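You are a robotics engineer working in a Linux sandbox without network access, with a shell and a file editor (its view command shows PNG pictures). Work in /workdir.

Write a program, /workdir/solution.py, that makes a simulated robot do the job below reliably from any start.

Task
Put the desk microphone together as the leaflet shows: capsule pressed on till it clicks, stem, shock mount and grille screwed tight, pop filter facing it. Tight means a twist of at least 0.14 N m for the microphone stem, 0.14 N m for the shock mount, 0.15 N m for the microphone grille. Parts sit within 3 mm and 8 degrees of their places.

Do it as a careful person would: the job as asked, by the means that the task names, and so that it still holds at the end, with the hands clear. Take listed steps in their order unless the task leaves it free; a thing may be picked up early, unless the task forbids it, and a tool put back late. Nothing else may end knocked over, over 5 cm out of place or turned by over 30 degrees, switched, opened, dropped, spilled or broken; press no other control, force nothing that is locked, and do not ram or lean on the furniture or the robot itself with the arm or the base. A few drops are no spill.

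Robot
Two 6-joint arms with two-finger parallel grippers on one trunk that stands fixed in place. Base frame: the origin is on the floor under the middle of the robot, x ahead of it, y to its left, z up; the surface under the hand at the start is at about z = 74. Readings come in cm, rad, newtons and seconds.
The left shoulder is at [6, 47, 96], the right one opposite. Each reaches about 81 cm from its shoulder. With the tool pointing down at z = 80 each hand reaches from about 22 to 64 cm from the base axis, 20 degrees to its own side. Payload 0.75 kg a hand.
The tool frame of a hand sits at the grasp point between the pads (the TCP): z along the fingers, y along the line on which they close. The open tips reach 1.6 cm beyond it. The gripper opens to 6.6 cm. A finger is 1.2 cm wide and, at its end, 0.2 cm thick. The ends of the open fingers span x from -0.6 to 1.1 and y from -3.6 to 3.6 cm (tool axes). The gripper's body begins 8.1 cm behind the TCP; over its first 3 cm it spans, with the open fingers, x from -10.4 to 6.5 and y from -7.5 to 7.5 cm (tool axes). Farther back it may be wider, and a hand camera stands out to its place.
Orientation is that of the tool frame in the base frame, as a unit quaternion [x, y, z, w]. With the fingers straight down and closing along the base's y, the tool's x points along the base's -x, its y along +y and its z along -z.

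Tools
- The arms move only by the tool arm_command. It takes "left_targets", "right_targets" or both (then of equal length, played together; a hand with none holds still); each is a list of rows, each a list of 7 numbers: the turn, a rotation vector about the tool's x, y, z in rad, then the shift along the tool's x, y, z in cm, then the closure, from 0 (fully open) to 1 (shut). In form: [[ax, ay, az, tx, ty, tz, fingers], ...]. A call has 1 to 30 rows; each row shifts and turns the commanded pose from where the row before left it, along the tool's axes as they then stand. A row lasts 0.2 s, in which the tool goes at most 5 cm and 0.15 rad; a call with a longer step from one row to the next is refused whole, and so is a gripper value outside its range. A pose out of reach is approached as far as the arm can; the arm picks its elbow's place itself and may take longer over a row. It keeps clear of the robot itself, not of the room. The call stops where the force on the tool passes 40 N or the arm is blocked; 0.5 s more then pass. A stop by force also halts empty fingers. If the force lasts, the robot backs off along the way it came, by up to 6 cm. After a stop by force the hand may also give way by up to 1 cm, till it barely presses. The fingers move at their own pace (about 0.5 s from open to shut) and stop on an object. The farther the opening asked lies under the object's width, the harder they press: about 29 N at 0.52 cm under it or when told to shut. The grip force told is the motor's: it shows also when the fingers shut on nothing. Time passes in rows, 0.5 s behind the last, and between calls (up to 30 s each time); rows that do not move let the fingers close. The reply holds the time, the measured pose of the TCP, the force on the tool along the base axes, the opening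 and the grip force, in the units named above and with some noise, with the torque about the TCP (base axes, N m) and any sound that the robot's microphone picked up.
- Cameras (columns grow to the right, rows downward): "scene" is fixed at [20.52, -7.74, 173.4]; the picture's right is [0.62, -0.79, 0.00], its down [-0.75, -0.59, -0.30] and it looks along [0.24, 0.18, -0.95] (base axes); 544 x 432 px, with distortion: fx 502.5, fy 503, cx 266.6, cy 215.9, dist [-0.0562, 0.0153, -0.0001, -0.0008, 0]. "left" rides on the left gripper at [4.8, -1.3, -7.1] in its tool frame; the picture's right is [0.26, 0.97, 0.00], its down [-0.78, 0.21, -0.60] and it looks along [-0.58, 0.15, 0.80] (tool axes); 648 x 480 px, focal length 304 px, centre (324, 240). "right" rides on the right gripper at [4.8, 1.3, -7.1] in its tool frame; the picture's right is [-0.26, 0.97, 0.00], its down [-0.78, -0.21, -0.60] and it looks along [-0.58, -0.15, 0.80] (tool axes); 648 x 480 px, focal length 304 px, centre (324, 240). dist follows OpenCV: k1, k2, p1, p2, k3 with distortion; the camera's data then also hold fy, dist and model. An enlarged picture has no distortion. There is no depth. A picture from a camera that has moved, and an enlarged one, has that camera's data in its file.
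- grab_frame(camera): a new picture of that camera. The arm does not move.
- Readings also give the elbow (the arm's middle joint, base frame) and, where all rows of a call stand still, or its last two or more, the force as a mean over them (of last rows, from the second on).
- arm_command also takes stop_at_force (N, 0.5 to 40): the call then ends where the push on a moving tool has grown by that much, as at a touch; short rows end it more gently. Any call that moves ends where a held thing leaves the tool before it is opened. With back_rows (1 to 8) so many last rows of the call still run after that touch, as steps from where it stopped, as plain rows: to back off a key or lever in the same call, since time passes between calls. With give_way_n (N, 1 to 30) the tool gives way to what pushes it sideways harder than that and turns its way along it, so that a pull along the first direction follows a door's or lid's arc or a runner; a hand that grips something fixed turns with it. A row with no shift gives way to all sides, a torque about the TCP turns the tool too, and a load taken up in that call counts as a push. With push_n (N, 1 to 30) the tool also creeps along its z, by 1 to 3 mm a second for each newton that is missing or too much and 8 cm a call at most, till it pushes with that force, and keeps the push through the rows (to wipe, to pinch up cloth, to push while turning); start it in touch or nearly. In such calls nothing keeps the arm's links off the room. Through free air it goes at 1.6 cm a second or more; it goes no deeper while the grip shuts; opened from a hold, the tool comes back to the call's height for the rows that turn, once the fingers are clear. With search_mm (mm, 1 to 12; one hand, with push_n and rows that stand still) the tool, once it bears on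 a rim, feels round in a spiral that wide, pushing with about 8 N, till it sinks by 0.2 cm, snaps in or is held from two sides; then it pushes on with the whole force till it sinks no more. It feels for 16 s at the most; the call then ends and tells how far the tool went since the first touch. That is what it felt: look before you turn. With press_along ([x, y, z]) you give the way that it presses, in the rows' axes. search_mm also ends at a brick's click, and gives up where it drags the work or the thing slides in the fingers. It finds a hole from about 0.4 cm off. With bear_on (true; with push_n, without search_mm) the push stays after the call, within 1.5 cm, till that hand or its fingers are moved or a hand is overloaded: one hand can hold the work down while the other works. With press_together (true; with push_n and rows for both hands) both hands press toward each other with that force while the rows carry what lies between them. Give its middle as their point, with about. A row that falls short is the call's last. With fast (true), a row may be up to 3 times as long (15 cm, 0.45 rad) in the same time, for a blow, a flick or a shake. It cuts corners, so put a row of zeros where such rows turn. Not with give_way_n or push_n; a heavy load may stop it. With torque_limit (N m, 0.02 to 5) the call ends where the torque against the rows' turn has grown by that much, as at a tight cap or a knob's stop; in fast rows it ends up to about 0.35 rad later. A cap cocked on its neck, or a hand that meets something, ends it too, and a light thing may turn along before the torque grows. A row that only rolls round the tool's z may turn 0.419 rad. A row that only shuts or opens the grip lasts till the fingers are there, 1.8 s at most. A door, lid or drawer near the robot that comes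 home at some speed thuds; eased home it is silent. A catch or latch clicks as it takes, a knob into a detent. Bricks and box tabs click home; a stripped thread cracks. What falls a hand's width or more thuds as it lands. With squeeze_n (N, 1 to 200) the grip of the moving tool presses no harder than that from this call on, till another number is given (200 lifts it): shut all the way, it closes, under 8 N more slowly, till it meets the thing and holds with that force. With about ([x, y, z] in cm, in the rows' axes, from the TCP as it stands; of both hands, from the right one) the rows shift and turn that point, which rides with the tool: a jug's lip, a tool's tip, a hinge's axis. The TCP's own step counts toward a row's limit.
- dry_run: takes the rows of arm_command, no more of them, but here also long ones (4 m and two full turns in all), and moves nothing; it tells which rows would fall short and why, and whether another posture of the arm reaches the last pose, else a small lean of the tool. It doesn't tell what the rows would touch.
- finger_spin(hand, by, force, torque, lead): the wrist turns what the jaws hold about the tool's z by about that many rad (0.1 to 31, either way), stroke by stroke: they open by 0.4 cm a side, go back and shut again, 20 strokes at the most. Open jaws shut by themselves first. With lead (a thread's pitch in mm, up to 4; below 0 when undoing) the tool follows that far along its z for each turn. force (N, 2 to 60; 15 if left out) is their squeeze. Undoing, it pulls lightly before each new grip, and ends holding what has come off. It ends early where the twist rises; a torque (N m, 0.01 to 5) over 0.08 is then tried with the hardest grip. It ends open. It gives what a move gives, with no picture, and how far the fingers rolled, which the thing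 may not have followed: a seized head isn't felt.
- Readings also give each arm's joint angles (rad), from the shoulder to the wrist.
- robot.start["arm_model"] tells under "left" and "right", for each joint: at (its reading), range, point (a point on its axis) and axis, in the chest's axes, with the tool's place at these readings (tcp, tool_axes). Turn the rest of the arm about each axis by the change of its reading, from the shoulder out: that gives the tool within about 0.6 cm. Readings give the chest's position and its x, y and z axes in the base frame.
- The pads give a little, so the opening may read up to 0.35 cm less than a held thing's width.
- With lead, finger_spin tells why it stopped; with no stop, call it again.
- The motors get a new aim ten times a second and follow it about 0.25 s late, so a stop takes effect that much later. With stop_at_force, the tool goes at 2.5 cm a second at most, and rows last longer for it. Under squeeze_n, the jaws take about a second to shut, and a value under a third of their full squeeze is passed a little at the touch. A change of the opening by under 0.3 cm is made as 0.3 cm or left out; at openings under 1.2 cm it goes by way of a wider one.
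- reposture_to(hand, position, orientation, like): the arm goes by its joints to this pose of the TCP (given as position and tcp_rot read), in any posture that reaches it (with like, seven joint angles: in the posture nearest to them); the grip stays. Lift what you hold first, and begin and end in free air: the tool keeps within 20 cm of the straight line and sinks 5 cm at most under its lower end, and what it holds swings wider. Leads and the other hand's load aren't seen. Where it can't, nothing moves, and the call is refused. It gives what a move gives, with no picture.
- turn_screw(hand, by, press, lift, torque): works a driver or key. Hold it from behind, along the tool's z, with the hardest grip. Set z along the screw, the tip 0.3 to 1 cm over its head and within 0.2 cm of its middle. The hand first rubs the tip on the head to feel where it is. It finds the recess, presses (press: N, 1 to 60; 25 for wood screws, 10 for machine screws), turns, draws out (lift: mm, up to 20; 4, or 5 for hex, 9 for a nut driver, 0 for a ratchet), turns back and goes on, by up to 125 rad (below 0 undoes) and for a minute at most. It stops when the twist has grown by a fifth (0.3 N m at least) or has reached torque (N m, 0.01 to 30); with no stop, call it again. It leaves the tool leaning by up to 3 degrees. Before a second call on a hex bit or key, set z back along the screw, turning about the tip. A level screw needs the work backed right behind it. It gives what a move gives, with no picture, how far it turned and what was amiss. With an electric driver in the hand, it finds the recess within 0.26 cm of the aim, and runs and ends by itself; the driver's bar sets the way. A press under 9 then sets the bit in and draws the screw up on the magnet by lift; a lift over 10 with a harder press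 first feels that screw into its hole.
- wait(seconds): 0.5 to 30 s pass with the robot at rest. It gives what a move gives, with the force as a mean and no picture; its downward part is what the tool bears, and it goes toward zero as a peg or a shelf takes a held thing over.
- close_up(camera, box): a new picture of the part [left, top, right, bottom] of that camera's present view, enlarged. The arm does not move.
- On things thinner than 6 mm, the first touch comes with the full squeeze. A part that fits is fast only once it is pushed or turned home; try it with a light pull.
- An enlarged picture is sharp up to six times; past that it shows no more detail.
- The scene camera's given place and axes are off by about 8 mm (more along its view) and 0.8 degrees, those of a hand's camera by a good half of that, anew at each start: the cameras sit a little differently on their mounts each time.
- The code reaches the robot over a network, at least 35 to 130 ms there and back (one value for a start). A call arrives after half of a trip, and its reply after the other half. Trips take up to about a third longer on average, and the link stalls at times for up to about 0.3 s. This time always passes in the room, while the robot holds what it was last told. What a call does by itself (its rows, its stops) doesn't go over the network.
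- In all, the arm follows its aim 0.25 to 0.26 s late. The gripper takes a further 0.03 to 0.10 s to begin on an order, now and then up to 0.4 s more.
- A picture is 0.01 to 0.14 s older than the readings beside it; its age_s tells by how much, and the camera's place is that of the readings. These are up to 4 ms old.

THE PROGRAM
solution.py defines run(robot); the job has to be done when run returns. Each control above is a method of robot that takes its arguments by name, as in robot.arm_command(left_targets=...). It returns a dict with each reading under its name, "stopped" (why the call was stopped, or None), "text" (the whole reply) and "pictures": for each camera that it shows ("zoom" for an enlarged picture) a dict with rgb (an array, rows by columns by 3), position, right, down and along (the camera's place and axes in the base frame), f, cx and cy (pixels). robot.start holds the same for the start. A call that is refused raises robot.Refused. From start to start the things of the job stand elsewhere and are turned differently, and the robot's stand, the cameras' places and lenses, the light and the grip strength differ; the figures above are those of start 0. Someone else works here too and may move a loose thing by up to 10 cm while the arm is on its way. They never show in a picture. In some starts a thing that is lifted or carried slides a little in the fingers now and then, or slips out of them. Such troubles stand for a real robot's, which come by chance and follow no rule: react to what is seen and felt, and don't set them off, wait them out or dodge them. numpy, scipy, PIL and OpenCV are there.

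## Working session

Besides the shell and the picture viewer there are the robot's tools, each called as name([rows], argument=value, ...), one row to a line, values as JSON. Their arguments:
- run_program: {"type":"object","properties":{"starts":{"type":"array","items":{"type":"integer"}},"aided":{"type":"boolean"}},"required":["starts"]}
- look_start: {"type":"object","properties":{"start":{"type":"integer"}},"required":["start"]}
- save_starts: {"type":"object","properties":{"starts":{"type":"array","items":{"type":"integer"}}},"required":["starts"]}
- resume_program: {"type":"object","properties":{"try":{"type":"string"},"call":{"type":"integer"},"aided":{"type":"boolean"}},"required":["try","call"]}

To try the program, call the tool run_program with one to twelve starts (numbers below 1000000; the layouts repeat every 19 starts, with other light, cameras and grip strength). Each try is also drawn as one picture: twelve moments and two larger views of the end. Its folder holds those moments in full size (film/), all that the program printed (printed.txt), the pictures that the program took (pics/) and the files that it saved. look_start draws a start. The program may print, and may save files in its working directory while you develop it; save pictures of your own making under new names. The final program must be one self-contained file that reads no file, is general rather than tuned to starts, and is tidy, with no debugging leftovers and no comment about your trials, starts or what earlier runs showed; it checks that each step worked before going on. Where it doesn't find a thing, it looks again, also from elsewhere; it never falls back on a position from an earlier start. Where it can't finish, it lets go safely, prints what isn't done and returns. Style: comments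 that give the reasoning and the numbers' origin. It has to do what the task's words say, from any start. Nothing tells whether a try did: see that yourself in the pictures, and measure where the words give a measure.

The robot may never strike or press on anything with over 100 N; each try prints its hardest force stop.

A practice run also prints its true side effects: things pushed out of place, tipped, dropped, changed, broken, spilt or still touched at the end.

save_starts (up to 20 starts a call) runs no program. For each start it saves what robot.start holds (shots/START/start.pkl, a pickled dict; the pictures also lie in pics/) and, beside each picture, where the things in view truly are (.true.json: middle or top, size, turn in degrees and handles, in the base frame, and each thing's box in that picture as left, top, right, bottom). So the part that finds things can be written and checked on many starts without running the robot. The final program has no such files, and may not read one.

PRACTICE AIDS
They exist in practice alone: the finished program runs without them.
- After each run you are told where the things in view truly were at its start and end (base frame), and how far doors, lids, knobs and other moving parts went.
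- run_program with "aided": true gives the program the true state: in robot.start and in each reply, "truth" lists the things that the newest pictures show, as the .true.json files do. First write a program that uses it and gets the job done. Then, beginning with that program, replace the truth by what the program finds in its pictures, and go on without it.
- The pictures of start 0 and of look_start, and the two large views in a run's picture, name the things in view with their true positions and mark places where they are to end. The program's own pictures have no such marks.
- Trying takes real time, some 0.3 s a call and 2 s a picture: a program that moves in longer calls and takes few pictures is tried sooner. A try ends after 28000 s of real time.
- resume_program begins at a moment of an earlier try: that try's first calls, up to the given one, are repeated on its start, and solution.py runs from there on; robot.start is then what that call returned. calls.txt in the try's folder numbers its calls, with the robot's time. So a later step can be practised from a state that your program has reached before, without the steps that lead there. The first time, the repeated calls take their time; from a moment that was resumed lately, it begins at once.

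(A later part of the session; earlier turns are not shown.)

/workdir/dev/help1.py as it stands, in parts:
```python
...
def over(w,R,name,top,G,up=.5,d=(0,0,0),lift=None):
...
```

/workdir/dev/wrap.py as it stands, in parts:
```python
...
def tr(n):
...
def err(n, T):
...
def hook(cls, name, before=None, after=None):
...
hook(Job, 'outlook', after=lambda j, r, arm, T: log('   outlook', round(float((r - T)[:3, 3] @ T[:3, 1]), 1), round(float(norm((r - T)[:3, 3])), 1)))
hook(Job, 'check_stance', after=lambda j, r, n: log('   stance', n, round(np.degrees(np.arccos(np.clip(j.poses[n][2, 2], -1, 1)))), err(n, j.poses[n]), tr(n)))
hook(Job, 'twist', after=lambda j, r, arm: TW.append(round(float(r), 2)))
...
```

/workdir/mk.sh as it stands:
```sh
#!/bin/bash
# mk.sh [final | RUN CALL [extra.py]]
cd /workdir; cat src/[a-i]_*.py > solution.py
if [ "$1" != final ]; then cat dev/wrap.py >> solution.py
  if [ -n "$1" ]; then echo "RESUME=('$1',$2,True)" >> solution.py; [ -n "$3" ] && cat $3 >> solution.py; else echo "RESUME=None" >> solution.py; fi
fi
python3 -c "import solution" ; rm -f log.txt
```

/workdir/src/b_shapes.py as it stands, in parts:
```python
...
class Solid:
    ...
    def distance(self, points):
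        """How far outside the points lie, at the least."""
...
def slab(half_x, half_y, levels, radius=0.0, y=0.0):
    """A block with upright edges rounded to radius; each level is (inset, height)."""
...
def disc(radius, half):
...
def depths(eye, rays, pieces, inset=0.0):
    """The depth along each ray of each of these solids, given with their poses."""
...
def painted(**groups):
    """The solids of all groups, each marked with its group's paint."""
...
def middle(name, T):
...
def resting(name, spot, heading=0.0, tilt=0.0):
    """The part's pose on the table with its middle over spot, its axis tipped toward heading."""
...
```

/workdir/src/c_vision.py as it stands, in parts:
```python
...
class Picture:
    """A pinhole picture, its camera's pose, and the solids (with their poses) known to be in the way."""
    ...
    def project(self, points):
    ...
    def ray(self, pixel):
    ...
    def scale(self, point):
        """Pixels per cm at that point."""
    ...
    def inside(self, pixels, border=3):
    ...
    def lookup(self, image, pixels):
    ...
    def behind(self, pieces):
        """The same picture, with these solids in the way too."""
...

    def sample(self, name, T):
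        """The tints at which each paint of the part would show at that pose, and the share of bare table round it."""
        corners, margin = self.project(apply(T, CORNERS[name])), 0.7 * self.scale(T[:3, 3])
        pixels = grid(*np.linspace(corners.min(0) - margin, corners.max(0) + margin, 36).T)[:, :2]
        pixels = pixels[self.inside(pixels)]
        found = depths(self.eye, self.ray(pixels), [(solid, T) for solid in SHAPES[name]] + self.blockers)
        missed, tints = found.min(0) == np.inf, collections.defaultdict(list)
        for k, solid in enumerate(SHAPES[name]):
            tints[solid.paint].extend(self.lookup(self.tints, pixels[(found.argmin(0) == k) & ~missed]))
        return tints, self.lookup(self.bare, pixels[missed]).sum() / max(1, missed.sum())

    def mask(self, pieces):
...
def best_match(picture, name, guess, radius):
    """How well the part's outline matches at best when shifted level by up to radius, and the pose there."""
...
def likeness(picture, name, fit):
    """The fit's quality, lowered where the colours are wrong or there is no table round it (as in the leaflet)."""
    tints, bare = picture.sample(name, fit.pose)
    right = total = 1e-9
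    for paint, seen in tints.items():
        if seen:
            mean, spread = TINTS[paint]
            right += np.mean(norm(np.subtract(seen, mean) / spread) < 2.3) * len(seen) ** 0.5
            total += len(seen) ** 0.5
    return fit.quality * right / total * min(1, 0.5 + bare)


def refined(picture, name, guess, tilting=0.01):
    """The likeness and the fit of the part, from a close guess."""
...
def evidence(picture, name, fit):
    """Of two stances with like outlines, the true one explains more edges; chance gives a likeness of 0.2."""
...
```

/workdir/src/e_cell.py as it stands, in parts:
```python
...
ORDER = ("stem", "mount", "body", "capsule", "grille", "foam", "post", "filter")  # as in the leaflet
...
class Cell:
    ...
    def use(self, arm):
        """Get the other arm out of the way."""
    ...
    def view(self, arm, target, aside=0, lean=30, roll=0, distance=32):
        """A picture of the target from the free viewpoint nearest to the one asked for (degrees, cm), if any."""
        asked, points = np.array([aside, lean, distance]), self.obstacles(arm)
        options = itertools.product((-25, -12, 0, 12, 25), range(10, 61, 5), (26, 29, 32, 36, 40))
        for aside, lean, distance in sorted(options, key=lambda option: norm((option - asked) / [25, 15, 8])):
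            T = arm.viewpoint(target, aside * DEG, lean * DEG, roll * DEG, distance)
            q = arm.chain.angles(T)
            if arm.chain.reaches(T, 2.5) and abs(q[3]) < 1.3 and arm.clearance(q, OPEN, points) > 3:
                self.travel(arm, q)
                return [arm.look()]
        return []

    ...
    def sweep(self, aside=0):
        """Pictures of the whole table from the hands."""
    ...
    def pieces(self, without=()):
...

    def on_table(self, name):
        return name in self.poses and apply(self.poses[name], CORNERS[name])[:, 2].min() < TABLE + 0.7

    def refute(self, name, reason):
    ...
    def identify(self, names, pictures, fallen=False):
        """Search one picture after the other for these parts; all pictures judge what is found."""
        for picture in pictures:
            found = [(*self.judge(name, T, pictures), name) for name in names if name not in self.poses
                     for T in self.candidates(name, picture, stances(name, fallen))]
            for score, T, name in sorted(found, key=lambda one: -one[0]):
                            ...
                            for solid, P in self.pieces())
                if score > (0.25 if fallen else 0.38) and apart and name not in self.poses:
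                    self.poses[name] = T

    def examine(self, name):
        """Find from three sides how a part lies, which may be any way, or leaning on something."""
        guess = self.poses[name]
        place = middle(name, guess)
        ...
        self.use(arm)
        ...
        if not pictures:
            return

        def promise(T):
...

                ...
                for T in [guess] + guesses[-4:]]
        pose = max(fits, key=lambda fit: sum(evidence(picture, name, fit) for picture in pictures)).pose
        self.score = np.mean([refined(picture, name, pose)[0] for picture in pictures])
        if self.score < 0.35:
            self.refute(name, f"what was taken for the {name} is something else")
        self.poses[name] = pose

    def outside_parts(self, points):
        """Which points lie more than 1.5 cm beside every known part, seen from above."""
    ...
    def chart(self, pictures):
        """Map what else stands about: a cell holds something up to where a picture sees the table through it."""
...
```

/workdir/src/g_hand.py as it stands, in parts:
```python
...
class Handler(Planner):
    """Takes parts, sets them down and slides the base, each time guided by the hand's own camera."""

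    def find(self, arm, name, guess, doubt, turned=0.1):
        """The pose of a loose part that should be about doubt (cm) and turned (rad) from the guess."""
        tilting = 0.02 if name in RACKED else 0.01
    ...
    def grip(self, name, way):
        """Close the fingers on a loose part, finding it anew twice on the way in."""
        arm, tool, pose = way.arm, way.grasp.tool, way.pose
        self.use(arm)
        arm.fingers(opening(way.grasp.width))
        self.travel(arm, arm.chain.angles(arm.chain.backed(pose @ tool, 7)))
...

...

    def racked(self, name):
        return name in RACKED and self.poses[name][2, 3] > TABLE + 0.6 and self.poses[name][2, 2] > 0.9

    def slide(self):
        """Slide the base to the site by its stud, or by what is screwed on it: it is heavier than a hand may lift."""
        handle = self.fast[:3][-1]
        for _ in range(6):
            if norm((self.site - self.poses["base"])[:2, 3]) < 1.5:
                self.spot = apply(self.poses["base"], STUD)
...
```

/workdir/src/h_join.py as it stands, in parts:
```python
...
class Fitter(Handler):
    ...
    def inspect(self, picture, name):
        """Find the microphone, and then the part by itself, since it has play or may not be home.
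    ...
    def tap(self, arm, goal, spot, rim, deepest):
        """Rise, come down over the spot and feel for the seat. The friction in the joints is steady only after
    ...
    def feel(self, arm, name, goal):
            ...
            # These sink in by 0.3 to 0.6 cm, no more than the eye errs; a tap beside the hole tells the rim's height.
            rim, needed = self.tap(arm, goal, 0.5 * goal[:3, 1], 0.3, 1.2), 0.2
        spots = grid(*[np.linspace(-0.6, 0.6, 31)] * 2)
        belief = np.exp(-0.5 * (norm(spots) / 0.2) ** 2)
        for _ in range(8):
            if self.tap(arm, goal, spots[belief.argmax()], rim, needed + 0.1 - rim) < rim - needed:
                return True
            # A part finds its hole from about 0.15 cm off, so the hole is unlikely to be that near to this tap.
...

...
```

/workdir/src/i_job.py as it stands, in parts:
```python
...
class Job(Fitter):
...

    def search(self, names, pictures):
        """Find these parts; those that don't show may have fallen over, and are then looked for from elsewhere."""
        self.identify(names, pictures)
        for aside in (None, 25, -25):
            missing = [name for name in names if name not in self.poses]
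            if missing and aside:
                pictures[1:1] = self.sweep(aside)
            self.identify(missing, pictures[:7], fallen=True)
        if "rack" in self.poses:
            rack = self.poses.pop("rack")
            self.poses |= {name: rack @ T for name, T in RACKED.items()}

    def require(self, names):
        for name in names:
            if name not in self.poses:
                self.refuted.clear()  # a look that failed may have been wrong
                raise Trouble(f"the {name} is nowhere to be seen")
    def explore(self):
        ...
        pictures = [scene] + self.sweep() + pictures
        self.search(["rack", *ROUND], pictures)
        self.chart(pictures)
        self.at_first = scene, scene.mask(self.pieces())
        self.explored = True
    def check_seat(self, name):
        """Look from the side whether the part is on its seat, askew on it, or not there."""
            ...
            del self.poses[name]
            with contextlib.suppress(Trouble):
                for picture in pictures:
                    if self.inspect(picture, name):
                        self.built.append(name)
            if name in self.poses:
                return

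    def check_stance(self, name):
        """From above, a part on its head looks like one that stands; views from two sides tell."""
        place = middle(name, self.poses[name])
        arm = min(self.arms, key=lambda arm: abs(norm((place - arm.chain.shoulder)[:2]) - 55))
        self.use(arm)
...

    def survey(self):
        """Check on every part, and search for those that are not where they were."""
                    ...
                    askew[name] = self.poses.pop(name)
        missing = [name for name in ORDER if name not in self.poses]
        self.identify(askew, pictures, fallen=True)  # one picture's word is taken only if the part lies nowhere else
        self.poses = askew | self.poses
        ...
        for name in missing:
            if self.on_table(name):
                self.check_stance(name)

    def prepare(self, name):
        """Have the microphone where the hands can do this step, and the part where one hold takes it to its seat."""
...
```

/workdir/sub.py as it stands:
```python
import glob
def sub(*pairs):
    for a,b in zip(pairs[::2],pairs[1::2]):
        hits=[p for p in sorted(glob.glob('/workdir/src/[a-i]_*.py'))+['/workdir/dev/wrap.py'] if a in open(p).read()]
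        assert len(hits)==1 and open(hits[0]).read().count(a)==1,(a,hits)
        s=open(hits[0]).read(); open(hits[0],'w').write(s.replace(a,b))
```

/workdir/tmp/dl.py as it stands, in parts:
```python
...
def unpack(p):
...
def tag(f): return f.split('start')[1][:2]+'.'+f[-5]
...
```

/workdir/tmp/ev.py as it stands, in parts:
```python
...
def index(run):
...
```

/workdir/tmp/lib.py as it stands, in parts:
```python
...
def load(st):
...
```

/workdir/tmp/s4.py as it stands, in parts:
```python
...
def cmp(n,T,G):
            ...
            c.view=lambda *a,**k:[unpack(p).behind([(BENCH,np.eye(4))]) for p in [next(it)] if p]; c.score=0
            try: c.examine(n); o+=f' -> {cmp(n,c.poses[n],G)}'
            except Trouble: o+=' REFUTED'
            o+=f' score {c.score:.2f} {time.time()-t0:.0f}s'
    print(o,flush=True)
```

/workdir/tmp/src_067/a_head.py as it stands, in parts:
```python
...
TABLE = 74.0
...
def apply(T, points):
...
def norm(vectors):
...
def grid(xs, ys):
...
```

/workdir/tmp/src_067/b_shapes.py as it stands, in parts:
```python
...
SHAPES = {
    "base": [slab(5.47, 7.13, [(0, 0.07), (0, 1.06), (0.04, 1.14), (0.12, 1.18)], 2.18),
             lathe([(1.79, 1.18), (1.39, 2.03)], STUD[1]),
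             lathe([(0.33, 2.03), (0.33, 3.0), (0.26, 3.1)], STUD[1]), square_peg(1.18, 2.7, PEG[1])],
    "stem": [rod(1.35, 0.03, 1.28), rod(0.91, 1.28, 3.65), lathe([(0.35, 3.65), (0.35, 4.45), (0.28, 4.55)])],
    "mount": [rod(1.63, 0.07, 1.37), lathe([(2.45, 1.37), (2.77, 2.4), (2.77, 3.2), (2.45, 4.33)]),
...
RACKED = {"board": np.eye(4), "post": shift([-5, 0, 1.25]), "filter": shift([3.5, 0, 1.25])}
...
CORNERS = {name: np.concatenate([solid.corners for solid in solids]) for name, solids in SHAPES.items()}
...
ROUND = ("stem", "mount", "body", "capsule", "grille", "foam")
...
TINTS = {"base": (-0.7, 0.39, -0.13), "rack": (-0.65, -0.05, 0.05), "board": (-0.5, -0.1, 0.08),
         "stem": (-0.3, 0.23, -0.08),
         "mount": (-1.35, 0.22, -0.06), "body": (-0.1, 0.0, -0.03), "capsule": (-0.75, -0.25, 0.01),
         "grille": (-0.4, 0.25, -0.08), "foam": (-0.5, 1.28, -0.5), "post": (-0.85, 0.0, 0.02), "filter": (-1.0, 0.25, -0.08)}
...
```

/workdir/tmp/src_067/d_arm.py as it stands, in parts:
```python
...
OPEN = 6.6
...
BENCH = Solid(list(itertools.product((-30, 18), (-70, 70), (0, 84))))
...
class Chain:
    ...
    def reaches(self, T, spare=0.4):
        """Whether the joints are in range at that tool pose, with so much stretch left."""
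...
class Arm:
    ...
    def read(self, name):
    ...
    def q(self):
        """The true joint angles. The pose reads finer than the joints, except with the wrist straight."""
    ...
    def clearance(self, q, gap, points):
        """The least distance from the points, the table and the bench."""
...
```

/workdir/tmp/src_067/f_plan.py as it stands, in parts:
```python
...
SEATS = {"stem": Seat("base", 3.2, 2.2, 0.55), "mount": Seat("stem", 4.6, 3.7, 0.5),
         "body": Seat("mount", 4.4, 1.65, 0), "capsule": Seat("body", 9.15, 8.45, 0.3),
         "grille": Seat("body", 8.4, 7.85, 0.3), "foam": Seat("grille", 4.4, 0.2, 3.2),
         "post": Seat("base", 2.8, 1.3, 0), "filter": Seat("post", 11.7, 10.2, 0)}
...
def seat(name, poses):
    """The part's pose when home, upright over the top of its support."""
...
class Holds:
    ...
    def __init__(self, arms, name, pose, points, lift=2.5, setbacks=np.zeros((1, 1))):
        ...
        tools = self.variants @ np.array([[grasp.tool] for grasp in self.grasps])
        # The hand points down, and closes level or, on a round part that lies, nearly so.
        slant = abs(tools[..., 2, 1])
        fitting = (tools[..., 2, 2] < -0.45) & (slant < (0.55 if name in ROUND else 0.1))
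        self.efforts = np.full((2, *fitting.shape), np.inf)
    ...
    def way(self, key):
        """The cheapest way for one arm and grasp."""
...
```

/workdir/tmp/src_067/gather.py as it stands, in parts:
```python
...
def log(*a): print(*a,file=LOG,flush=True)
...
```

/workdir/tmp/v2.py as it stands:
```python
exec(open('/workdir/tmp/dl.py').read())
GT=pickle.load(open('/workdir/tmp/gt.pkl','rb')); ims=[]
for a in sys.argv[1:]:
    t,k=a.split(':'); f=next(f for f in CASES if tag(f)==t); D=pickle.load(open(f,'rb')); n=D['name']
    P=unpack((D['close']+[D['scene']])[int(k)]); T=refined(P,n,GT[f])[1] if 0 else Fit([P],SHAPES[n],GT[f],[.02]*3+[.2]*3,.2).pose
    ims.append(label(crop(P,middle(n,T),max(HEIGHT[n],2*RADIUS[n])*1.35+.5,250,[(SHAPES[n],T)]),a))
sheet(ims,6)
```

```bash
cd /workdir; rm -f src/gather.py; cat > tmp/ed1.py <<'EOF'
from sub import sub
sub('''    def sample(self, name, T):
        """The tints at which each paint of the part would show at that pose, and the share of bare table round it."""
''','''    def colouring(self, name, T):
        """The share of the part that has the right colour at that pose, and the share of bare table round it."""
''','''        missed, tints = found.min(0) == np.inf, collections.defaultdict(list)
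        for k, solid in enumerate(SHAPES[name]):
            tints[solid.paint].extend(self.lookup(self.tints, pixels[(found.argmin(0) == k) & ~missed]))
        return tints, self.lookup(self.bare, pixels[missed]).sum() / max(1, missed.sum())
''','''        missed, right, total = found.min(0) == np.inf, 0, 1e-9
        for paint, (mean, spread) in TINTS.items():
            own = np.isin(found.argmin(0), [k for k, solid in enumerate(SHAPES[name]) if solid.paint == paint])
            fitting = norm((self.lookup(self.tints, pixels[own & ~missed]) - mean) / spread) < 2.3
            if len(fitting):  # by the root of its area, so that a small patch of another paint counts too
                right, total = right + fitting.mean() * len(fitting) ** 0.5, total + len(fitting) ** 0.5
        return right / total, self.lookup(self.bare, pixels[missed]).sum() / max(1, missed.sum())
''','''    tints, bare = picture.sample(name, fit.pose)
    right = total = 1e-9
    for paint, seen in tints.items():
        if seen:
            mean, spread = TINTS[paint]
            right += np.mean(norm(np.subtract(seen, mean) / spread) < 2.3) * len(seen) ** 0.5
            total += len(seen) ** 0.5
    return fit.quality * right / total * min(1, 0.5 + bare)
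''','''    right, bare = picture.colouring(name, fit.pose)
    return fit.quality * right * min(1, 0.5 + bare)
''',
'''            if arm.chain.reaches(T, 2.5) and abs(q[3]) < 1.3 and arm.clearance(q, OPEN, points) > 3:
''','''            sight = np.linspace(target - 2 * X, apply(T, arm.mount[:3, 3]), 20)
            if (arm.chain.reaches(T, 2.5) and abs(q[3]) < 1.3 and arm.clearance(q, OPEN, points) > 3
                    and BENCH.distance(sight).min() > 0):
''',
'''                if score > (0.25 if fallen else 0.38) and apart and name not in self.poses:
''','''                # True parts score 0.5 and more if they stand, others up to 0.38; a fallen one is examined anyway.
                if score > (0.25 if fallen and name in ORDER else 0.38) and apart and name not in self.poses:
''',
'''        """Find from three sides how a part lies, which may be any way, or leaning on something."""
''','''        """Find from three sides how a part lies, which may be any way, or that it isn't there."""
''',
'''        pose = max(fits, key=lambda fit: sum(evidence(picture, name, fit) for picture in pictures)).pose
        self.score = np.mean([refined(picture, name, pose)[0] for picture in pictures])
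        if self.score < 0.35:
            self.refute(name, f"what was taken for the {name} is something else")
        self.poses[name] = pose
''','''        self.poses[name] = max(fits, key=lambda fit: sum(evidence(picture, name, fit) for picture in pictures)).pose
        if np.mean([refined(picture, name, self.poses[name])[0] for picture in pictures]) < 0.3:
            self.refuted += [(name, guess), (name, self.poses.pop(name))]
''',
'''(slant < (0.55 if name in ROUND else 0.1))''','''(slant < 0.55)''',
'''or, on a round part that lies, nearly so.''','''or, on a part that lies, nearly so.''',
'''            rim, needed = self.tap(arm, goal, 0.5 * goal[:3, 1], 0.3, 1.2), 0.2
''','''            rim, needed = self.tap(arm, goal, 0.5 * goal[:3, 1], 0.3, 1.2), 0.2
            if rim > 0.12:  # seldom is the rim that high, but friction in the joints can feign a touch
                rim = min(rim, self.tap(arm, goal, -0.5 * goal[:3, 1], 0.3, 1.2))
            if abs(rim) > 0.4:
                return False
''',
'''        arm, tool, pose = way.arm, way.grasp.tool, way.pose
        self.use(arm)
''','''        arm, tool, pose, self.touched = way.arm, way.grasp.tool, way.pose, name
        self.use(arm)
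''',
'''each time guided by the hand's own camera."""
''','''each time guided by the hand's own camera."""

    touched = None  # the part that a hand has last gone for
''',
'''    def search(self, names, pictures):
        """Find these parts; those that don't show may have fallen over, and are then looked for from elsewhere."""
        self.identify(names, pictures)
        for aside in (None, 25, -25):
            missing = [name for name in names if name not in self.poses]
            if missing and aside:
                pictures[1:1] = self.sweep(aside)
            self.identify(missing, pictures[:7], fallen=True)
        if "rack" in self.poses:
            rack = self.poses.pop("rack")
            self.poses |= {name: rack @ T for name, T in RACKED.items()}
''','''    def search(self, names, pictures):
        """Find those of these parts that are missing, from more and more sides. They may have fallen over."""
        for aside in (None, None, 25, -25):
            missing = [name for name in names if name not in self.poses]
            if missing and aside:
                pictures[1:1] = self.sweep(aside)
            self.identify(missing, pictures[:7], fallen=True)
            for name in missing:
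                if name in ORDER and name in self.poses and not self.racked(name):
                    self.examine(name)

    def unpack_rack(self):
        if "rack" in self.poses:
            rack = self.poses.pop("rack")
            self.poses |= {name: rack @ T for name, T in RACKED.items()}
''',
'''        self.search(["rack", *ROUND], pictures)
        self.chart(pictures)
''','''        self.identify(["rack", *ROUND], pictures)
        self.unpack_rack()
        self.search(["board", *ORDER], pictures)
        self.chart(pictures)
''',
'''            with contextlib.suppress(Trouble):
                for picture in pictures:
                    if self.inspect(picture, name):
                        self.built.append(name)
            if name in self.poses:
                return
''','''            for picture in pictures:
                seated = False
                with contextlib.suppress(Trouble):
                    seated = self.inspect(picture, name)
                # An empty seat has edges much like the part's, but not its colour.
                if name in self.poses and picture.behind(self.pieces([name])).colouring(name, self.poses[name])[0] > 0.35:
                    self.built += [name] * seated
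                    return
                self.poses.pop(name, None)
''')
import re
s=open('/workdir/src/i_job.py').read()
a=s.index('    def check_stance('); b=s.index('    def survey(')
s=s[:a]+s[b:]
a=s.index('        missing = [name for name in ORDER if name not in self.poses]\n        self.identify(askew'); b=s.index('    def prepare(')
s=s[:a]+'''        if not RACKED.keys() & self.poses.keys():
            self.identify(["rack"], pictures)
            self.unpack_rack()
        self.identify(["board"] * ("filter" not in self.built), pictures[:7])
        if self.touched in self.poses.keys() - self.built and not self.racked(self.touched):
            self.examine(self.touched)  # it may have toppled on the spot
        self.poses |= askew
        self.search(ORDER, pictures)
        self.others = self.others[self.outside_parts(self.others)]

'''+s[b:]
open('/workdir/src/i_job.py','w').write(s)
sub('''hook(Job, 'check_stance', after=lambda j, r, n: log('   stance', n, round(np.degrees(np.arccos(np.clip(j.poses[n][2, 2], -1, 1)))), err(n, j.poses[n]), tr(n)))''',
'''hook(Job, 'examine', before=lambda j, n: log('   examine', n, middle(n, j.poses[n])), after=lambda j, r, n: log('   stance', n, *([round(np.degrees(np.arccos(np.clip(j.poses[n][2, 2], -1, 1)))), err(n, j.poses[n])] if n in j.poses else ['REFUTED']), tr(n)))
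_col = Picture.colouring
def _colouring(p, n, T):
    r = _col(p, n, T)
    if sys._getframe(1).f_code.co_name == 'check_seat': log('   colour', n, round(r[0], 2))
    return r
Picture.colouring = _colouring''')
EOF
PYTHONPATH=. python3 tmp/ed1.py; ./mk.sh; sed -n '/def survey/,/def prepare/p' src/i_job.py
```

```text
    def survey(self):
        """Check on every part, and search for those that are not where they were."""
        pictures = [self.overview()] + self.sweep()
        for name in [name for name in self.poses if name not in self.built[1:]]:
            score, pose = self.judge(name, self.poses[name], pictures)
            if score < 0.3 or norm(middle(name, pose) - middle(name, self.poses[name])) > 1.2:
                del self.poses[name]
        self.poses = {name: T for name, T in self.poses.items() if name not in self.built[1:]}
        self.search(["base"], pictures)
        self.require(["base"])
        while self.fast[-1] in ("body", "foam", "post", "filter"):  # these only rest on their seats
            self.fast.pop()
        self.built = self.fast.copy()
        self.poses |= {name: self.poses["base"] @ BUILT[name] for name in self.built}
        askew = {}
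        for name in ORDER[len(self.fast) - 1:]:
            if name in self.carried and SEATS[name].support in self.built and not self.on_table(name):
                self.check_seat(name)
                if name in self.poses and name not in self.built:
                    askew[name] = self.poses.pop(name)
        if not RACKED.keys() & self.poses.keys():
            self.identify(["rack"], pictures)
            self.unpack_rack()
        self.identify(["board"] * ("filter" not in self.built), pictures[:7])
        if self.touched in self.poses.keys() - self.built and not self.racked(self.touched):
            self.examine(self.touched)  # it may have toppled on the spot
        self.poses |= askew
        self.search(ORDER, pictures)
        self.others = self.others[self.outside_parts(self.others)]

    def prepare(self, name):
```

```bash
cd /workdir; cat > tmp/ed2.py <<'EOF'
from sub import sub
s=open('/workdir/src/i_job.py').read()
a=s.index('        askew = {}\n'); b=s.index('    def prepare(')
s=s[:a]+'''        if self.on_table(self.touched):  # it may have toppled on the spot
            self.examine(self.touched)
        for name in ORDER[len(self.fast) - 1:]:
            if name in self.carried and SEATS[name].support in self.built and not self.on_table(name):
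                self.check_seat(name)
        self.identify(["board" if RACKED.keys() & self.poses.keys() else "rack"], pictures[:7])
        self.unpack_rack()
        self.search(ORDER, pictures)
        self.others = self.others[self.outside_parts(self.others)]

'''+s[b:]
open('/workdir/src/i_job.py','w').write(s)
sub('''    def racked(self, name):
        return name in RACKED and self.poses[name][2, 3] > TABLE + 0.6 and self.poses[name][2, 2] > 0.9

''','',
'''    def on_table(self, name):
        return name in self.poses and apply(self.poses[name], CORNERS[name])[:, 2].min() < TABLE + 0.7
''','''    def racked(self, name):
        return name in RACKED and self.poses[name][2, 3] > TABLE + 0.6 and self.poses[name][2, 2] > 0.9

    def on_table(self, name):
        """Whether the part is loose on the table, the base's plate or the board, and not on a peg or a seat."""
        return (name in ORDER and name in self.poses and name not in self.built and not self.racked(name)
                and apply(self.poses[name], CORNERS[name])[:, 2].min() < TABLE + 1.8)
''',
'''                if name in ORDER and name in self.poses and not self.racked(name):
''','''                if self.on_table(name):
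''')
EOF
PYTHONPATH=. python3 tmp/ed2.py; ./mk.sh
python3 - <<'EOF'
s=open('/workdir/tmp/s4.py').read()
s=s.replace("""            try: c.examine(n); o+=f' -> {cmp(n,c.poses[n],G)}'
            except Trouble: o+=' REFUTED'
            o+=f' score {c.score:.2f} {time.time()-t0:.0f}s'""","""            c.examine(n); o+=f' -> {cmp(n,c.poses[n],G)}' if n in c.poses else ' REFUTED'
            o+=f' {time.time()-t0:.0f}s'""")
open('/workdir/tmp/s4.py','w').write(s)
EOF
export OMP_NUM_THREADS=1 OPENBLAS_NUM_THREADS=1
(python3 tmp/det.py 0 > tmp/d0.txt 2>&1 &  python3 tmp/det.py 1 > tmp/d1.txt 2>&1; wait); cat tmp/d0.txt tmp/d1.txt; python3 tmp/v2.py 36.0:0 36.0:1 36.0:2 34.7:0 34.7:1 34.7:2
```

```text
0 [0.26, 0.15, 0.25, 0.13, 0.07] rack 0.78/0.2 stem 0.70/0.1 mount 0.61/0.2 body 0.75/0.3 capsule 0.74/0.2 grille 0.78/0.4 foam 0.88/0.2 3000 29s
2 [0.23, 0.29, 0.26, 0.34, 0.47, 0.04] rack 0.83/0.0 stem 0.85/0.3 mount 0.69/0.2 body 0.75/0.3 capsule 0.65/0.1 grille 0.76/0.3 foam 0.94/0.1 4533 22s
4 [0.22, 0.25, 0.21, 0.22, 0.33, 0.06] rack 0.77/0.2 stem 0.76/0.1 mount 0.65/0.1 body 0.79/0.2 capsule 0.70/0.1 grille 0.83/0.1 foam 0.89/0.2 4552 28s
6 [0.25, 0.25, 0.21, 0.25, 0.35, 0.07] rack 0.72/0.1 stem 0.79/0.2 mount 0.67/0.2 body 0.79/0.4 capsule 0.71/0.5 grille 0.77/0.4 foam 0.85/0.2 3226 33s
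8 [0.38, 0.21, 0.17, 0.29, 0.23, 0.07] rack 0.78/0.1 stem 0.68/0.3 mount 0.64/0.1 body 0.76/0.1 capsule 0.73/0.1 grille 0.81/0.2 foam 0.88/0.1 2947 29s
10 [0.28, 0.26, 0.23, 0.23, 0.36, 0.08] rack 0.74/0.1 stem 0.62/0.1 mount 0.73/0.1 body 0.84/0.3 capsule 0.67/0.2 grille 0.67/0.1 foam 0.95/0.1 3401 29s
12 [0.38, 0.43, 0.14, 0.3, 0.31, 0.07] rack 0.79/0.2 stem 0.72/0.3 mount 0.68/0.4 body 0.82/0.2 capsule 0.70/0.3 grille 0.86/0.3 foam 0.92/0.1 4246 32s
1 [0.34, 0.38, 0.12, 0.21, 0.43, 0.08] rack 0.79/0.2 stem 0.80/0.1 mount 0.59/0.2 body 0.79/0.1 capsule 0.75/0.1 grille 0.69/0.2 foam 0.94/0.2 4165 29s
3 [0.39, 0.25, 0.23, 0.38, 0.1] rack 0.79/0.1 stem 0.71/0.2 mount 0.73/0.2 body 0.73/0.1 capsule 0.69/0.3 grille 0.69/0.2 foam 0.84/0.2 4726 33s
5 [0.25, 0.27, 0.2, 0.15, 0.42, 0.06] rack 0.74/0.4 stem 0.75/0.1 mount 0.57/0.5 body 0.76/0.1 capsule 0.71/0.2 grille 0.82/0.2 foam 0.76/0.5 4970 31s
7 [0.28, 0.25, 0.21, 0.17, 0.4, 0.08] rack 0.76/0.2 stem 0.70/0.2 mount 0.73/0.2 body 0.79/0.1 capsule 0.64/0.3 grille 0.76/0.3 foam 0.91/0.3 4822 31s
9 [0.26, 0.32, 0.2, 0.25, 0.41, 0.1] rack 0.72/0.3 stem 0.69/0.1 mount 0.77/0.1 body 0.76/0.1 capsule 0.68/0.1 grille 0.73/0.3 foam 0.90/0.0 4329 31s
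11 [0, 0.26, 0.19, 0.25, 0.33, 0.08] rack 0.80/0.1 stem 0.63/0.1 mount 0.67/0.2 body 0.72/0.3 capsule 0.79/0.2 grille 0.69/0.3 foam 0.92/0.2 4442 33s
18 [0.4, 0.3, 0.23, 0.14, 0.33, 0.05] rack 0.81/0.1 stem 0.65/0.2 mount 0.70/0.1 body 0.77/0.1 capsule 0.69/0.3 grille 0.79/0.1 foam 0.90/0.1 5357 23s
```

View /workdir/tmp/o.png

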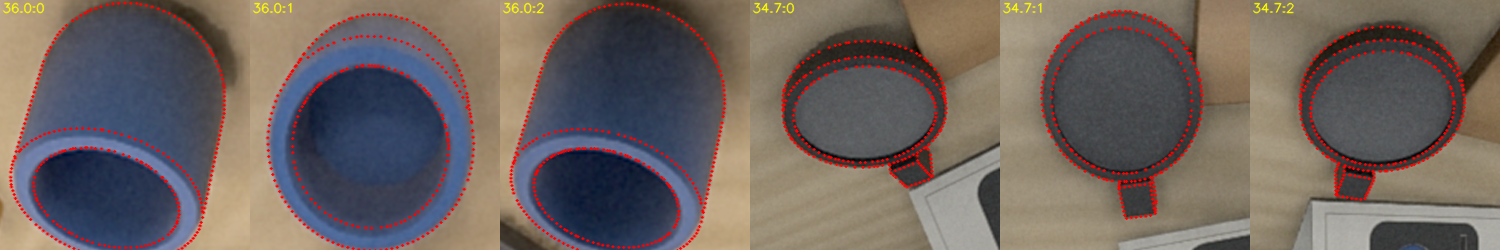

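```bash
cd /workdir; cat > tmp/q1.py <<'EOF'
exec(open('/workdir/tmp/dl.py').read())
GT=pickle.load(open('/workdir/tmp/gt.pkl','rb'))
def per(P,name,T):
    corners, margin = P.project(apply(T, CORNERS[name])), 0.7 * P.scale(T[:3, 3])
    pixels = grid(*np.linspace(corners.min(0) - margin, corners.max(0) + margin, 36).T)[:, :2]
    pixels = pixels[P.inside(pixels)]
    found = depths(P.eye, P.ray(pixels), [(solid, T) for solid in SHAPES[name]] + P.blockers)
    missed=found.min(0)==np.inf
    return [np.median(P.lookup(P.tints,pixels[(found.argmin(0)==k)&~missed]),0) if ((found.argmin(0)==k)&~missed).sum()>5 else None for k in range(len(SHAPES[name]))]
for f in GT:
    D=pickle.load(open(f,'rb')); n=D['name']
    if n not in('foam','filter'): continue
    for p in D['close']:
        P=unpack(p); s,fit=refined(P,n,GT[f])
        o=f'{tag(f)} {n} {D["truth"][n]["tilt"]:.0f} like {s:.2f} q {fit.quality:.2f} l {fit.length:.0f} col {P.colouring(n,fit.pose)[0]:.2f}'
        if tag(f)=='36.0':
            s,fit2=refined(P,n,best_match(P,n,resting(n,middle(n,GT[f])),1.5)[1],.05); o+=f' | up {s:.2f} q {fit2.quality:.2f} l {fit2.length:.0f}'
        print(o,*per(P,n,fit.pose))
EOF
python3 tmp/q1.py
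```

```text
32.0 foam 90 like 0.89 q 0.99 l 26 col 0.91 [-0.54  1.07 -0.39] None
32.0 foam 90 like 0.79 q 0.83 l 23 col 0.94 [-0.59  1.28 -0.53] None
32.0 foam 90 like 0.71 q 0.92 l 25 col 0.88 [-0.66  1.24 -0.49] None
32.6 filter 102 like 0.46 q 0.74 l 57 col 0.63 [-1.58  0.4  -0.14] [-1.25  0.19 -0.06] [-0.33  0.42 -0.15]
32.6 filter 102 like 0.83 q 0.83 l 63 col 1.00 [-1.25  0.39 -0.14] [-1.25  0.36 -0.13] [-0.84  0.44 -0.16]
32.6 filter 102 like 0.70 q 0.76 l 64 col 0.92 [-1.86  0.26 -0.09] [-1.37  0.23 -0.08] [-0.59  0.42 -0.14]
34.3 foam 90 like 0.57 q 0.81 l 26 col 0.81 [-0.74  1.07 -0.38] None
34.3 foam 90 like 0.77 q 0.97 l 26 col 0.79 [-0.83  1.18 -0.45] None
34.3 foam 90 like 0.04 q 0.37 l 25 col 0.14 [-0.96  0.42 -0.14] None
34.7 filter 90 like 0.22 q 0.75 l 65 col 0.31 [-1.04  0.43 -0.17] [-1.12  0.36 -0.15] [-0.39  0.52 -0.21]
34.7 filter 90 like 0.05 q 0.83 l 64 col 0.09 [-0.93  0.54 -0.23] [-0.67  0.53 -0.22] [-0.65  0.6  -0.25]
34.7 filter 90 like 0.77 q 0.81 l 65 col 0.95 [-0.99  0.37 -0.11] [-1.11  0.34 -0.12] [-0.57  0.44 -0.16]
35.2 foam 90 like 0.72 q 0.83 l 26 col 0.87 [-0.5   1.2  -0.46] None
35.2 foam 90 like 0.75 q 0.80 l 23 col 0.93 [-0.44  1.27 -0.5 ] None
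35.2 foam 90 like 0.58 q 0.90 l 26 col 0.64 [-0.72  1.1  -0.39] None
35.7 filter 94 like 0.71 q 0.74 l 63 col 0.96 [-1.33  0.04 -0.02] [-0.99  0.32 -0.1 ] [-0.42  0.42 -0.14]
35.7 filter 94 like 0.76 q 0.76 l 65 col 1.00 [-0.81  0.33 -0.11] [-0.79  0.37 -0.12] [-0.78  0.44 -0.15]
35.7 filter 94 like 0.78 q 0.81 l 67 col 0.97 [-1.33  0.16 -0.06] [-1.15  0.24 -0.08] [-0.59  0.42 -0.15]
36.0 foam 180 like 0.41 q 0.58 l 47 col 0.69 | up 0.42 q 0.66 l 26 [-0.85  0.98 -0.33] [-1.37  1.45 -0.55]
36.0 foam 180 like 0.54 q 0.69 l 41 col 0.79 | up 0.48 q 0.64 l 21 [-0.47  1.19 -0.44] [-1.11  1.37 -0.53]
36.0 foam 180 like 0.29 q 0.56 l 49 col 0.52 | up 0.31 q 0.61 l 26 [-1.04  1.01 -0.34] [-1.72  1.54 -0.58]
36.1 filter 94 like 0.80 q 0.80 l 63 col 1.00 [-1.02  0.25 -0.07] [-0.98  0.31 -0.1 ] [-0.5   0.43 -0.14]
36.1 filter 94 like 0.94 q 0.94 l 59 col 1.00 [-0.88  0.38 -0.11] [-0.68  0.39 -0.12] [-0.76  0.44 -0.14]
36.1 filter 94 like 0.77 q 0.79 l 68 col 0.98 [-1.22  0.23 -0.07] [-0.99  0.26 -0.07] [-0.51  0.41 -0.13]
37.2 filter 94 like 0.30 q 0.31 l 63 col 1.00 [-0.95  0.35 -0.11] [-1.1   0.39 -0.12] [-1.03  0.4  -0.12]
37.2 filter 94 like 0.93 q 0.93 l 58 col 1.00 [-0.72  0.39 -0.12] [-0.66  0.39 -0.12] [-0.84  0.44 -0.14]
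37.2 filter 94 like 0.83 q 0.86 l 67 col 0.97 [-0.97  0.29 -0.08] [-0.94  0.34 -0.1 ] [-0.6   0.43 -0.13]
37.4 foam 90 like 0.40 q 0.63 l 49 col 0.64 [-0.31  1.03 -0.36] [-1.69  1.31 -0.5 ]
37.4 foam 90 like 0.86 q 0.92 l 36 col 0.94 [-0.6   1.31 -0.53] [-1.    1.13 -0.41]
37.4 foam 90 like 0.65 q 0.77 l 42 col 0.84 [-0.5   1.24 -0.49] [-1.25  1.31 -0.52]
```

```bash
cd /workdir; python3 - <<'EOF'
from sub import sub
sub('''"filter": painted(black=[slab(0.87, 0.87, [(0, 0.04), (0, 2.01)]), disc(3.97, 0.39), disc(3.48, 0.395)]),''',
'''"filter": painted(black=[slab(0.87, 0.87, [(0, 0.04), (0, 2.01)]), disc(3.97, 0.39)], grey=[disc(3.48, 0.395)]),''',
'''"black": ((-1.1, 0.12, -0.03), (0.45, 0.28, 0.1)), "blue": ((-0.55, 1.1, -0.42), (0.35, 0.35, 0.17)),''',
'''"black": ((-1.1, 0.17, -0.05), (0.45, 0.28, 0.1)), "blue": ((-0.75, 1.15, -0.43), (0.5, 0.35, 0.17)),''',
'''(0.25, 0.12, 0.05)), "hole"''','''(0.25, 0.14, 0.06)), "hole"''')
EOF
export OMP_NUM_THREADS=1 OPENBLAS_NUM_THREADS=1
(python3 tmp/s4.py 0 > tmp/d0.txt 2>&1 &  python3 tmp/s4.py 1 > tmp/d1.txt 2>&1; wait); sort tmp/d0.txt tmp/d1.txt
```

```text
32.0 foam      90 n1 good 0.83 bad 0.00 3s 0.5cm 0deg -> 0.0cm 2deg 10s
32.1 body      90 n1 good 0.58 bad 0.34 3s 0.5cm 1deg -> 0.0cm 0deg 12s
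32.2 stem      97 n1 good 0.48 bad 0.00 2s 0.3cm 13deg -> 0.0cm 5deg 7s
32.4 mount      0 n1 good 0.61 bad 0.00 4s 0.2cm 1deg -> 0.1cm 2deg 15s
32.5 post      91 n1 good 0.66 bad 0.28 3s 0.3cm 1deg -> 0.0cm 0deg 13s
32.6 filter   102 n1 good 0.53 bad 0.00 4s 0.6cm 10deg -> 0.0cm 0deg 16s
32.7 grille    90 n1 good 0.69 bad 0.27 2s 0.3cm 1deg -> 0.0cm 1deg 10s
34.0 body       0 n1 good 0.55 bad 0.31 3s 0.5cm 2deg -> 0.0cm 0deg 12s
34.1 grille    90 n1 good 0.77 bad 0.00 2s 0.2cm 3deg -> 0.0cm 1deg 9s
34.2 capsule    0 n1 good 0.69 bad 0.38 2s 0.4cm 1deg -> 0.1cm 2deg 9s
34.3 foam      90 n1 good 0.67 bad 0.00 2s 0.3cm 2deg -> 0.1cm 1deg 7s
34.4 stem      97 n1 good 0.72 bad 0.00 2s 0.4cm 3deg -> 0.0cm 1deg 10s
34.5 post      97 n6 good 0.48 bad 0.19 53s 0.9cm 7deg -> 0.4cm 2deg 66s
34.6 mount     54 n1 good 0.53 bad 0.23 5s 0.5cm 2deg -> 0.2cm 4deg 18s
34.7 filter    90 n1 good 0.54 bad 0.00 5s 0.3cm 3deg -> 0.0cm 0deg 17s
35.0 body       0 n1 good 0.77 bad 0.19 3s 0.2cm 0deg -> 0.1cm 0deg 13s
35.1 grille    90 n1 good 0.72 bad 0.00 3s 0.2cm 1deg -> 0.0cm 1deg 8s
35.2 foam      90 n1 good 0.77 bad 0.00 3s 0.3cm 3deg -> 0.0cm 1deg 11s
35.3 mount      0 n1 good 0.59 bad 0.25 6s 0.1cm 1deg -> 0.1cm 1deg 19s
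35.4 capsule   90 n1 good 0.50 bad 0.00 2s 0.2cm 4deg -> 0.1cm 4deg 9s
35.5 stem      97 n1 good 0.74 bad 0.20 2s 0.3cm 3deg -> 0.1cm 1deg 10s
35.6 post      91 n1 good 0.80 bad 0.19 4s 0.3cm 0deg -> 0.0cm 0deg 16s
35.7 filter    94 n1 good 0.93 bad 0.00 5s 0.3cm 1deg -> 0.0cm 0deg 18s
36.0 foam     180 n1 good 0.63 bad 0.00 3s 0.3cm 179deg -> 0.3cm 3deg 11s
36.1 filter    94 n1 good 0.85 bad 0.00 5s 0.4cm 1deg -> 0.0cm 0deg 18s
36.2 post      91 n1 good 0.63 bad 0.34 4s 0.3cm 2deg -> 0.0cm 0deg 15s
36.3 body      90 n1 good 0.62 bad 0.13 4s 0.4cm 1deg -> 0.0cm 0deg 13s
36.4 grille    90 n1 good 0.67 bad 0.00 3s 0.3cm 1deg -> 0.0cm 0deg 11s
36.5 stem      97 n1 good 0.65 bad 0.17 3s 0.4cm 3deg -> 0.0cm 1deg 8s
36.6 mount      0 n1 good 0.64 bad 0.00 7s 0.2cm 0deg -> 0.0cm 0deg 20s
36.7 capsule   90 n1 good 0.53 bad 0.20 3s 0.4cm 179deg -> 0.0cm 0deg 9s
37.0 grille     0 n1 good 0.71 bad 0.00 2s 0.3cm 1deg -> 0.0cm 0deg 10s
37.1 stem      97 n1 good 0.70 bad 0.17 2s 0.5cm 3deg -> 0.0cm 0deg 10s
37.2 filter    94 n1 good 0.68 bad 0.00 4s 0.5cm 1deg -> 0.0cm 0deg 12s
37.3 capsule   90 n1 good 0.46 bad 0.00 2s 0.1cm 1deg -> 0.0cm 1deg 8s
37.4 foam      90 n1 good 0.62 bad 0.00 2s 0.1cm 2deg -> 0.0cm 1deg 10s
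37.5 body      90 n1 good 0.71 bad 0.14 2s 0.3cm 1deg -> 0.0cm 0deg 10s
37.6 post     101 n1 good 0.43 bad 0.23 3s 0.5cm 12deg -> 0.0cm 0deg 14s
37.7 mount    180 n1 good 0.74 bad 0.24 3s 0.1cm 1deg -> 0.0cm 1deg 13s
```

```bash
cd /workdir; python3 - <<'EOF'
from sub import sub
sub('''                # True parts score 0.5 and more if they stand, others up to 0.38; a fallen one is examined anyway.
                if score > (0.25 if fallen and name in ORDER else 0.38)''','''                # A standing part scores 0.55 and more. A fallen one may score less, but is then examined anyway.
                if score > (0.25 if fallen and name in ORDER else 0.45)''')
EOF
cp -r src tmp/src_070; ./mk.sh; cat tmp/drop.py >> solution.py; python3 -c "import solution"
```

```text
(no output)
```

run_program(starts=[38,39,40,41], aided=true)

```text
start 38: the program ran to its end; ended at 1767 s after 1015 calls; force stops 0; side effects: none; picture: runs/069_start38/film.png
truly, at the start (base frame, cm): microphone base middle [60.4, 10.2, 75.6], turned -82.0 degrees; microphone body middle [46.9, 16.9, 78.6], turned 103.0 degrees; foam windshield middle [41.1, -3.4, 76.8], turned -8.0 degrees; pop filter post middle [50.5, -8.4, 81.0], turned -59.0 degrees; pop filter middle [55.0, -15.7, 80.2], turned -59.0 degrees; microphone stem middle [42.7, 6.9, 75.2], turned -72.0 degrees; shock mount middle [29.6, 16.4, 76.2], turned -41.0 degrees; microphone capsule middle [48.3, 22.3, 74.9], turned 168.0 degrees; microphone grille middle [59.7, 28.1, 76.2], turned -130.0 degrees; red sign letter middle [42.5, 36.0, 77.6], turned -98.0 degrees; peg board middle [53.1, -12.7, 75.2], turned -59.0 degrees; pink sign letter middle [43.0, 45.5, 77.6], turned -75.0 degrees
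truly, at the end (base frame, cm): microphone base middle [33.5, -3.5, 75.6], turned -80.0 degrees; microphone body middle [38.4, 0.1, 79.9], turned 84.0 degrees; foam windshield middle [40.8, -19.4, 76.8], turned 5.0 degrees; pop filter post middle [49.5, -7.5, 81.0], turned -54.0 degrees; pop filter middle [33.7, -21.4, 74.7], turned -173.0 degrees; microphone stem middle [37.5, 5.2, 76.3], turned -102.0 degrees; shock mount middle [49.4, -29.2, 76.2], turned -55.0 degrees; microphone capsule middle [48.4, 22.2, 74.9], turned 168.0 degrees; microphone grille middle [42.9, 18.1, 76.1], turned -84.0 degrees; pink sign letter middle [43.0, 45.5, 77.6], turned -75.0 degrees; peg board middle [53.2, -12.8, 75.2], turned -58.0 degrees; wooden grip middle [48.0, -56.0, 77.7], turned -90.0 degrees; red sign letter middle [42.5, 36.0, 77.6], turned -98.0 degrees; purple sign letter middle [42.5, 55.0, 77.6], turned -102.0 degrees; orange sign letter middle [43.0, 64.5, 77.6], turned 80.0 degrees; sign rail middle [53.0, 55.0, 75.5], turned -90.0 degrees

start 39: the program ran to its end; ended at 1733 s after 1050 calls; force stops 0; side effects: none; picture: runs/069_start39/film.png
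truly, at the start (base frame, cm): microphone base middle [43.3, -3.0, 75.6], turned 86.0 degrees; microphone body middle [62.6, -7.8, 78.6], turned 104.0 degrees; foam windshield middle [41.4, -15.4, 76.8], turned -94.0 degrees; pop filter post middle [52.8, -16.1, 81.0], turned -76.0 degrees; pop filter middle [54.8, -24.4, 80.2], turned -76.0 degrees; microphone stem middle [48.9, 17.6, 75.2], turned 83.0 degrees; shock mount middle [67.9, 20.7, 76.2], turned -75.0 degrees; microphone capsule middle [54.7, -4.5, 74.9], turned -64.0 degrees; microphone grille middle [41.7, 11.9, 76.2], turned -143.0 degrees; peg board middle [54.0, -21.0, 75.2], turned -76.0 degrees; red sign letter middle [47.5, 26.0, 77.6], turned -98.0 degrees; pink sign letter middle [48.0, 35.5, 77.6], turned -75.0 degrees
truly, at the end (base frame, cm): microphone base middle [43.3, -3.0, 75.6], turned 86.0 degrees; microphone body middle [68.6, 15.2, 76.1], turned 49.0 degrees; foam windshield middle [43.6, -21.0, 76.8], turned -80.0 degrees; pop filter post middle [43.9, -26.2, 79.8], turned -90.0 degrees; pop filter middle [29.6, -24.5, 74.7], turned 113.0 degrees; microphone stem middle [29.1, 9.9, 76.3], turned 44.0 degrees; shock mount middle [75.1, 17.6, 76.2], turned -73.0 degrees; microphone capsule middle [53.4, 5.6, 74.9], turned 132.0 degrees; microphone grille middle [45.6, 16.1, 76.1], turned -14.0 degrees; peg board middle [53.5, -21.1, 75.2], turned -78.0 degrees; wooden grip middle [53.0, -66.0, 77.7], turned -90.0 degrees; pink sign letter middle [48.0, 35.5, 77.6], turned -75.0 degrees; sign rail middle [58.0, 45.0, 75.5], turned -90.0 degrees; microphone leaflet middle [78.4, -13.7, 87.3], turned -95.0 degrees

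start 40: the program ran to its end; ended at 2179 s after 1135 calls; force stops 0; side effects: none; picture: runs/069_start40/film.png
truly, at the start (base frame, cm): microphone base middle [56.8, -1.0, 75.6], turned 101.0 degrees; microphone body middle [41.8, 1.7, 78.6], turned 81.0 degrees; foam windshield middle [43.0, -13.7, 76.8], turned -68.0 degrees; pop filter post middle [57.6, -13.6, 81.0], turned -86.0 degrees; pop filter middle [58.1, -22.1, 80.2], turned -86.0 degrees; microphone stem middle [51.7, 9.2, 75.2], turned 1.0 degrees; shock mount middle [57.2, 16.3, 76.2], turned 77.0 degrees; microphone capsule middle [44.0, 12.7, 74.9], turned 103.0 degrees; microphone grille middle [33.1, 13.0, 76.2], turned 176.0 degrees; red sign letter middle [42.5, 26.0, 77.6], turned -98.0 degrees; pink sign letter middle [43.0, 35.5, 77.6], turned -75.0 degrees; peg board middle [57.9, -18.6, 75.2], turned -86.0 degrees; green sign letter middle [63.5, 30.0, 77.6], turned 105.0 degrees; purple sign letter middle [42.5, 45.0, 77.6], turned -102.0 degrees; sign rail middle [53.0, 45.0, 75.5], turned -90.0 degrees
truly, at the end (base frame, cm): microphone base middle [39.0, -8.1, 75.6], turned 100.0 degrees; microphone body middle [28.9, 4.1, 78.6], turned 82.0 degrees; foam windshield middle [42.7, -16.2, 76.8], turned -66.0 degrees; pop filter post middle [38.2, 6.5, 79.8], turned 89.0 degrees; pop filter middle [63.2, -21.7, 75.9], turned -72.0 degrees; microphone stem middle [59.0, -38.9, 76.3], turned -48.0 degrees; shock mount middle [53.8, 5.1, 76.2], turned -35.0 degrees; microphone capsule middle [43.2, 4.2, 74.9], turned 119.0 degrees; red sign letter middle [42.5, 26.0, 77.6], turned -98.0 degrees; pink sign letter middle [43.0, 35.5, 77.6], turned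 -75.0 degrees; wooden grip middle [48.0, -66.0, 77.7], turned -90.0 degrees; green sign letter middle [63.5, 30.0, 77.6], turned 105.0 degrees; purple sign letter middle [42.5, 45.0, 77.6], turned -102.0 degrees; peg board middle [57.8, -18.7, 75.2], turned -86.0 degrees; sign rail middle [53.0, 45.0, 75.5], turned -90.0 degrees; grey sign letter middle [63.0, 40.0, 77.6], turned -85.0 degrees

start 41: the program ran to its end; ended at 2596 s after 1353 calls; force stops 0; side effects: none; picture: runs/069_start41/film.png
truly, at the start (base frame, cm): microphone base middle [51.7, -1.0, 75.6], turned 105.0 degrees; microphone body middle [54.5, 12.0, 78.6], turned 58.0 degrees; foam windshield middle [37.8, -22.9, 76.8], turned -97.0 degrees; pop filter post middle [56.9, -15.5, 81.0], turned -73.0 degrees; pop filter middle [59.4, -23.6, 80.2], turned -73.0 degrees; microphone stem middle [32.4, -1.9, 75.2], turned 54.0 degrees; shock mount middle [38.3, 8.6, 76.2], turned -92.0 degrees; microphone capsule middle [29.8, 8.3, 74.9], turned -103.0 degrees; microphone grille middle [34.8, -13.8, 76.2], turned 7.0 degrees; red sign letter middle [42.5, 26.0, 77.6], turned -98.0 degrees; pink sign letter middle [43.0, 35.5, 77.6], turned -75.0 degrees; peg board middle [58.4, -20.2, 75.2], turned -73.0 degrees; green sign letter middle [63.5, 30.0, 77.6], turned 105.0 degrees; purple sign letter middle [42.5, 45.0, 77.6], turned -102.0 degrees
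truly, at the end (base frame, cm): microphone base middle [51.7, -1.0, 75.6], turned 105.0 degrees; microphone body middle [53.3, -34.8, 78.6], turned 58.0 degrees; foam windshield middle [39.0, -31.1, 76.8], turned -123.0 degrees; pop filter post middle [47.2, -25.6, 79.8], turned -1.0 degrees; pop filter middle [62.0, -20.0, 75.5], turned -75.0 degrees; microphone stem middle [29.4, -1.7, 76.3], turned -61.0 degrees; shock mount middle [27.1, -34.5, 76.4], turned -169.0 degrees; microphone capsule middle [35.4, 4.3, 74.9], turned -61.0 degrees; microphone grille middle [32.4, 16.3, 76.1], turned 179.0 degrees; peg board middle [58.5, -20.2, 75.2], turned -72.0 degrees; microphone leaflet middle [77.8, -8.7, 87.3], turned -89.0 degrees; purple sign letter middle [42.5, 45.0, 77.6], turned -102.0 degrees; orange sign letter middle [43.0, 54.5, 77.6], turned 80.0 degrees; pink sign letter middle [43.0, 35.5, 77.6], turned -75.0 degrees; red sign letter middle [42.5, 26.0, 77.6], turned -98.0 degrees; sign rail middle [53.0, 45.0, 75.5], turned -90.0 degrees
```

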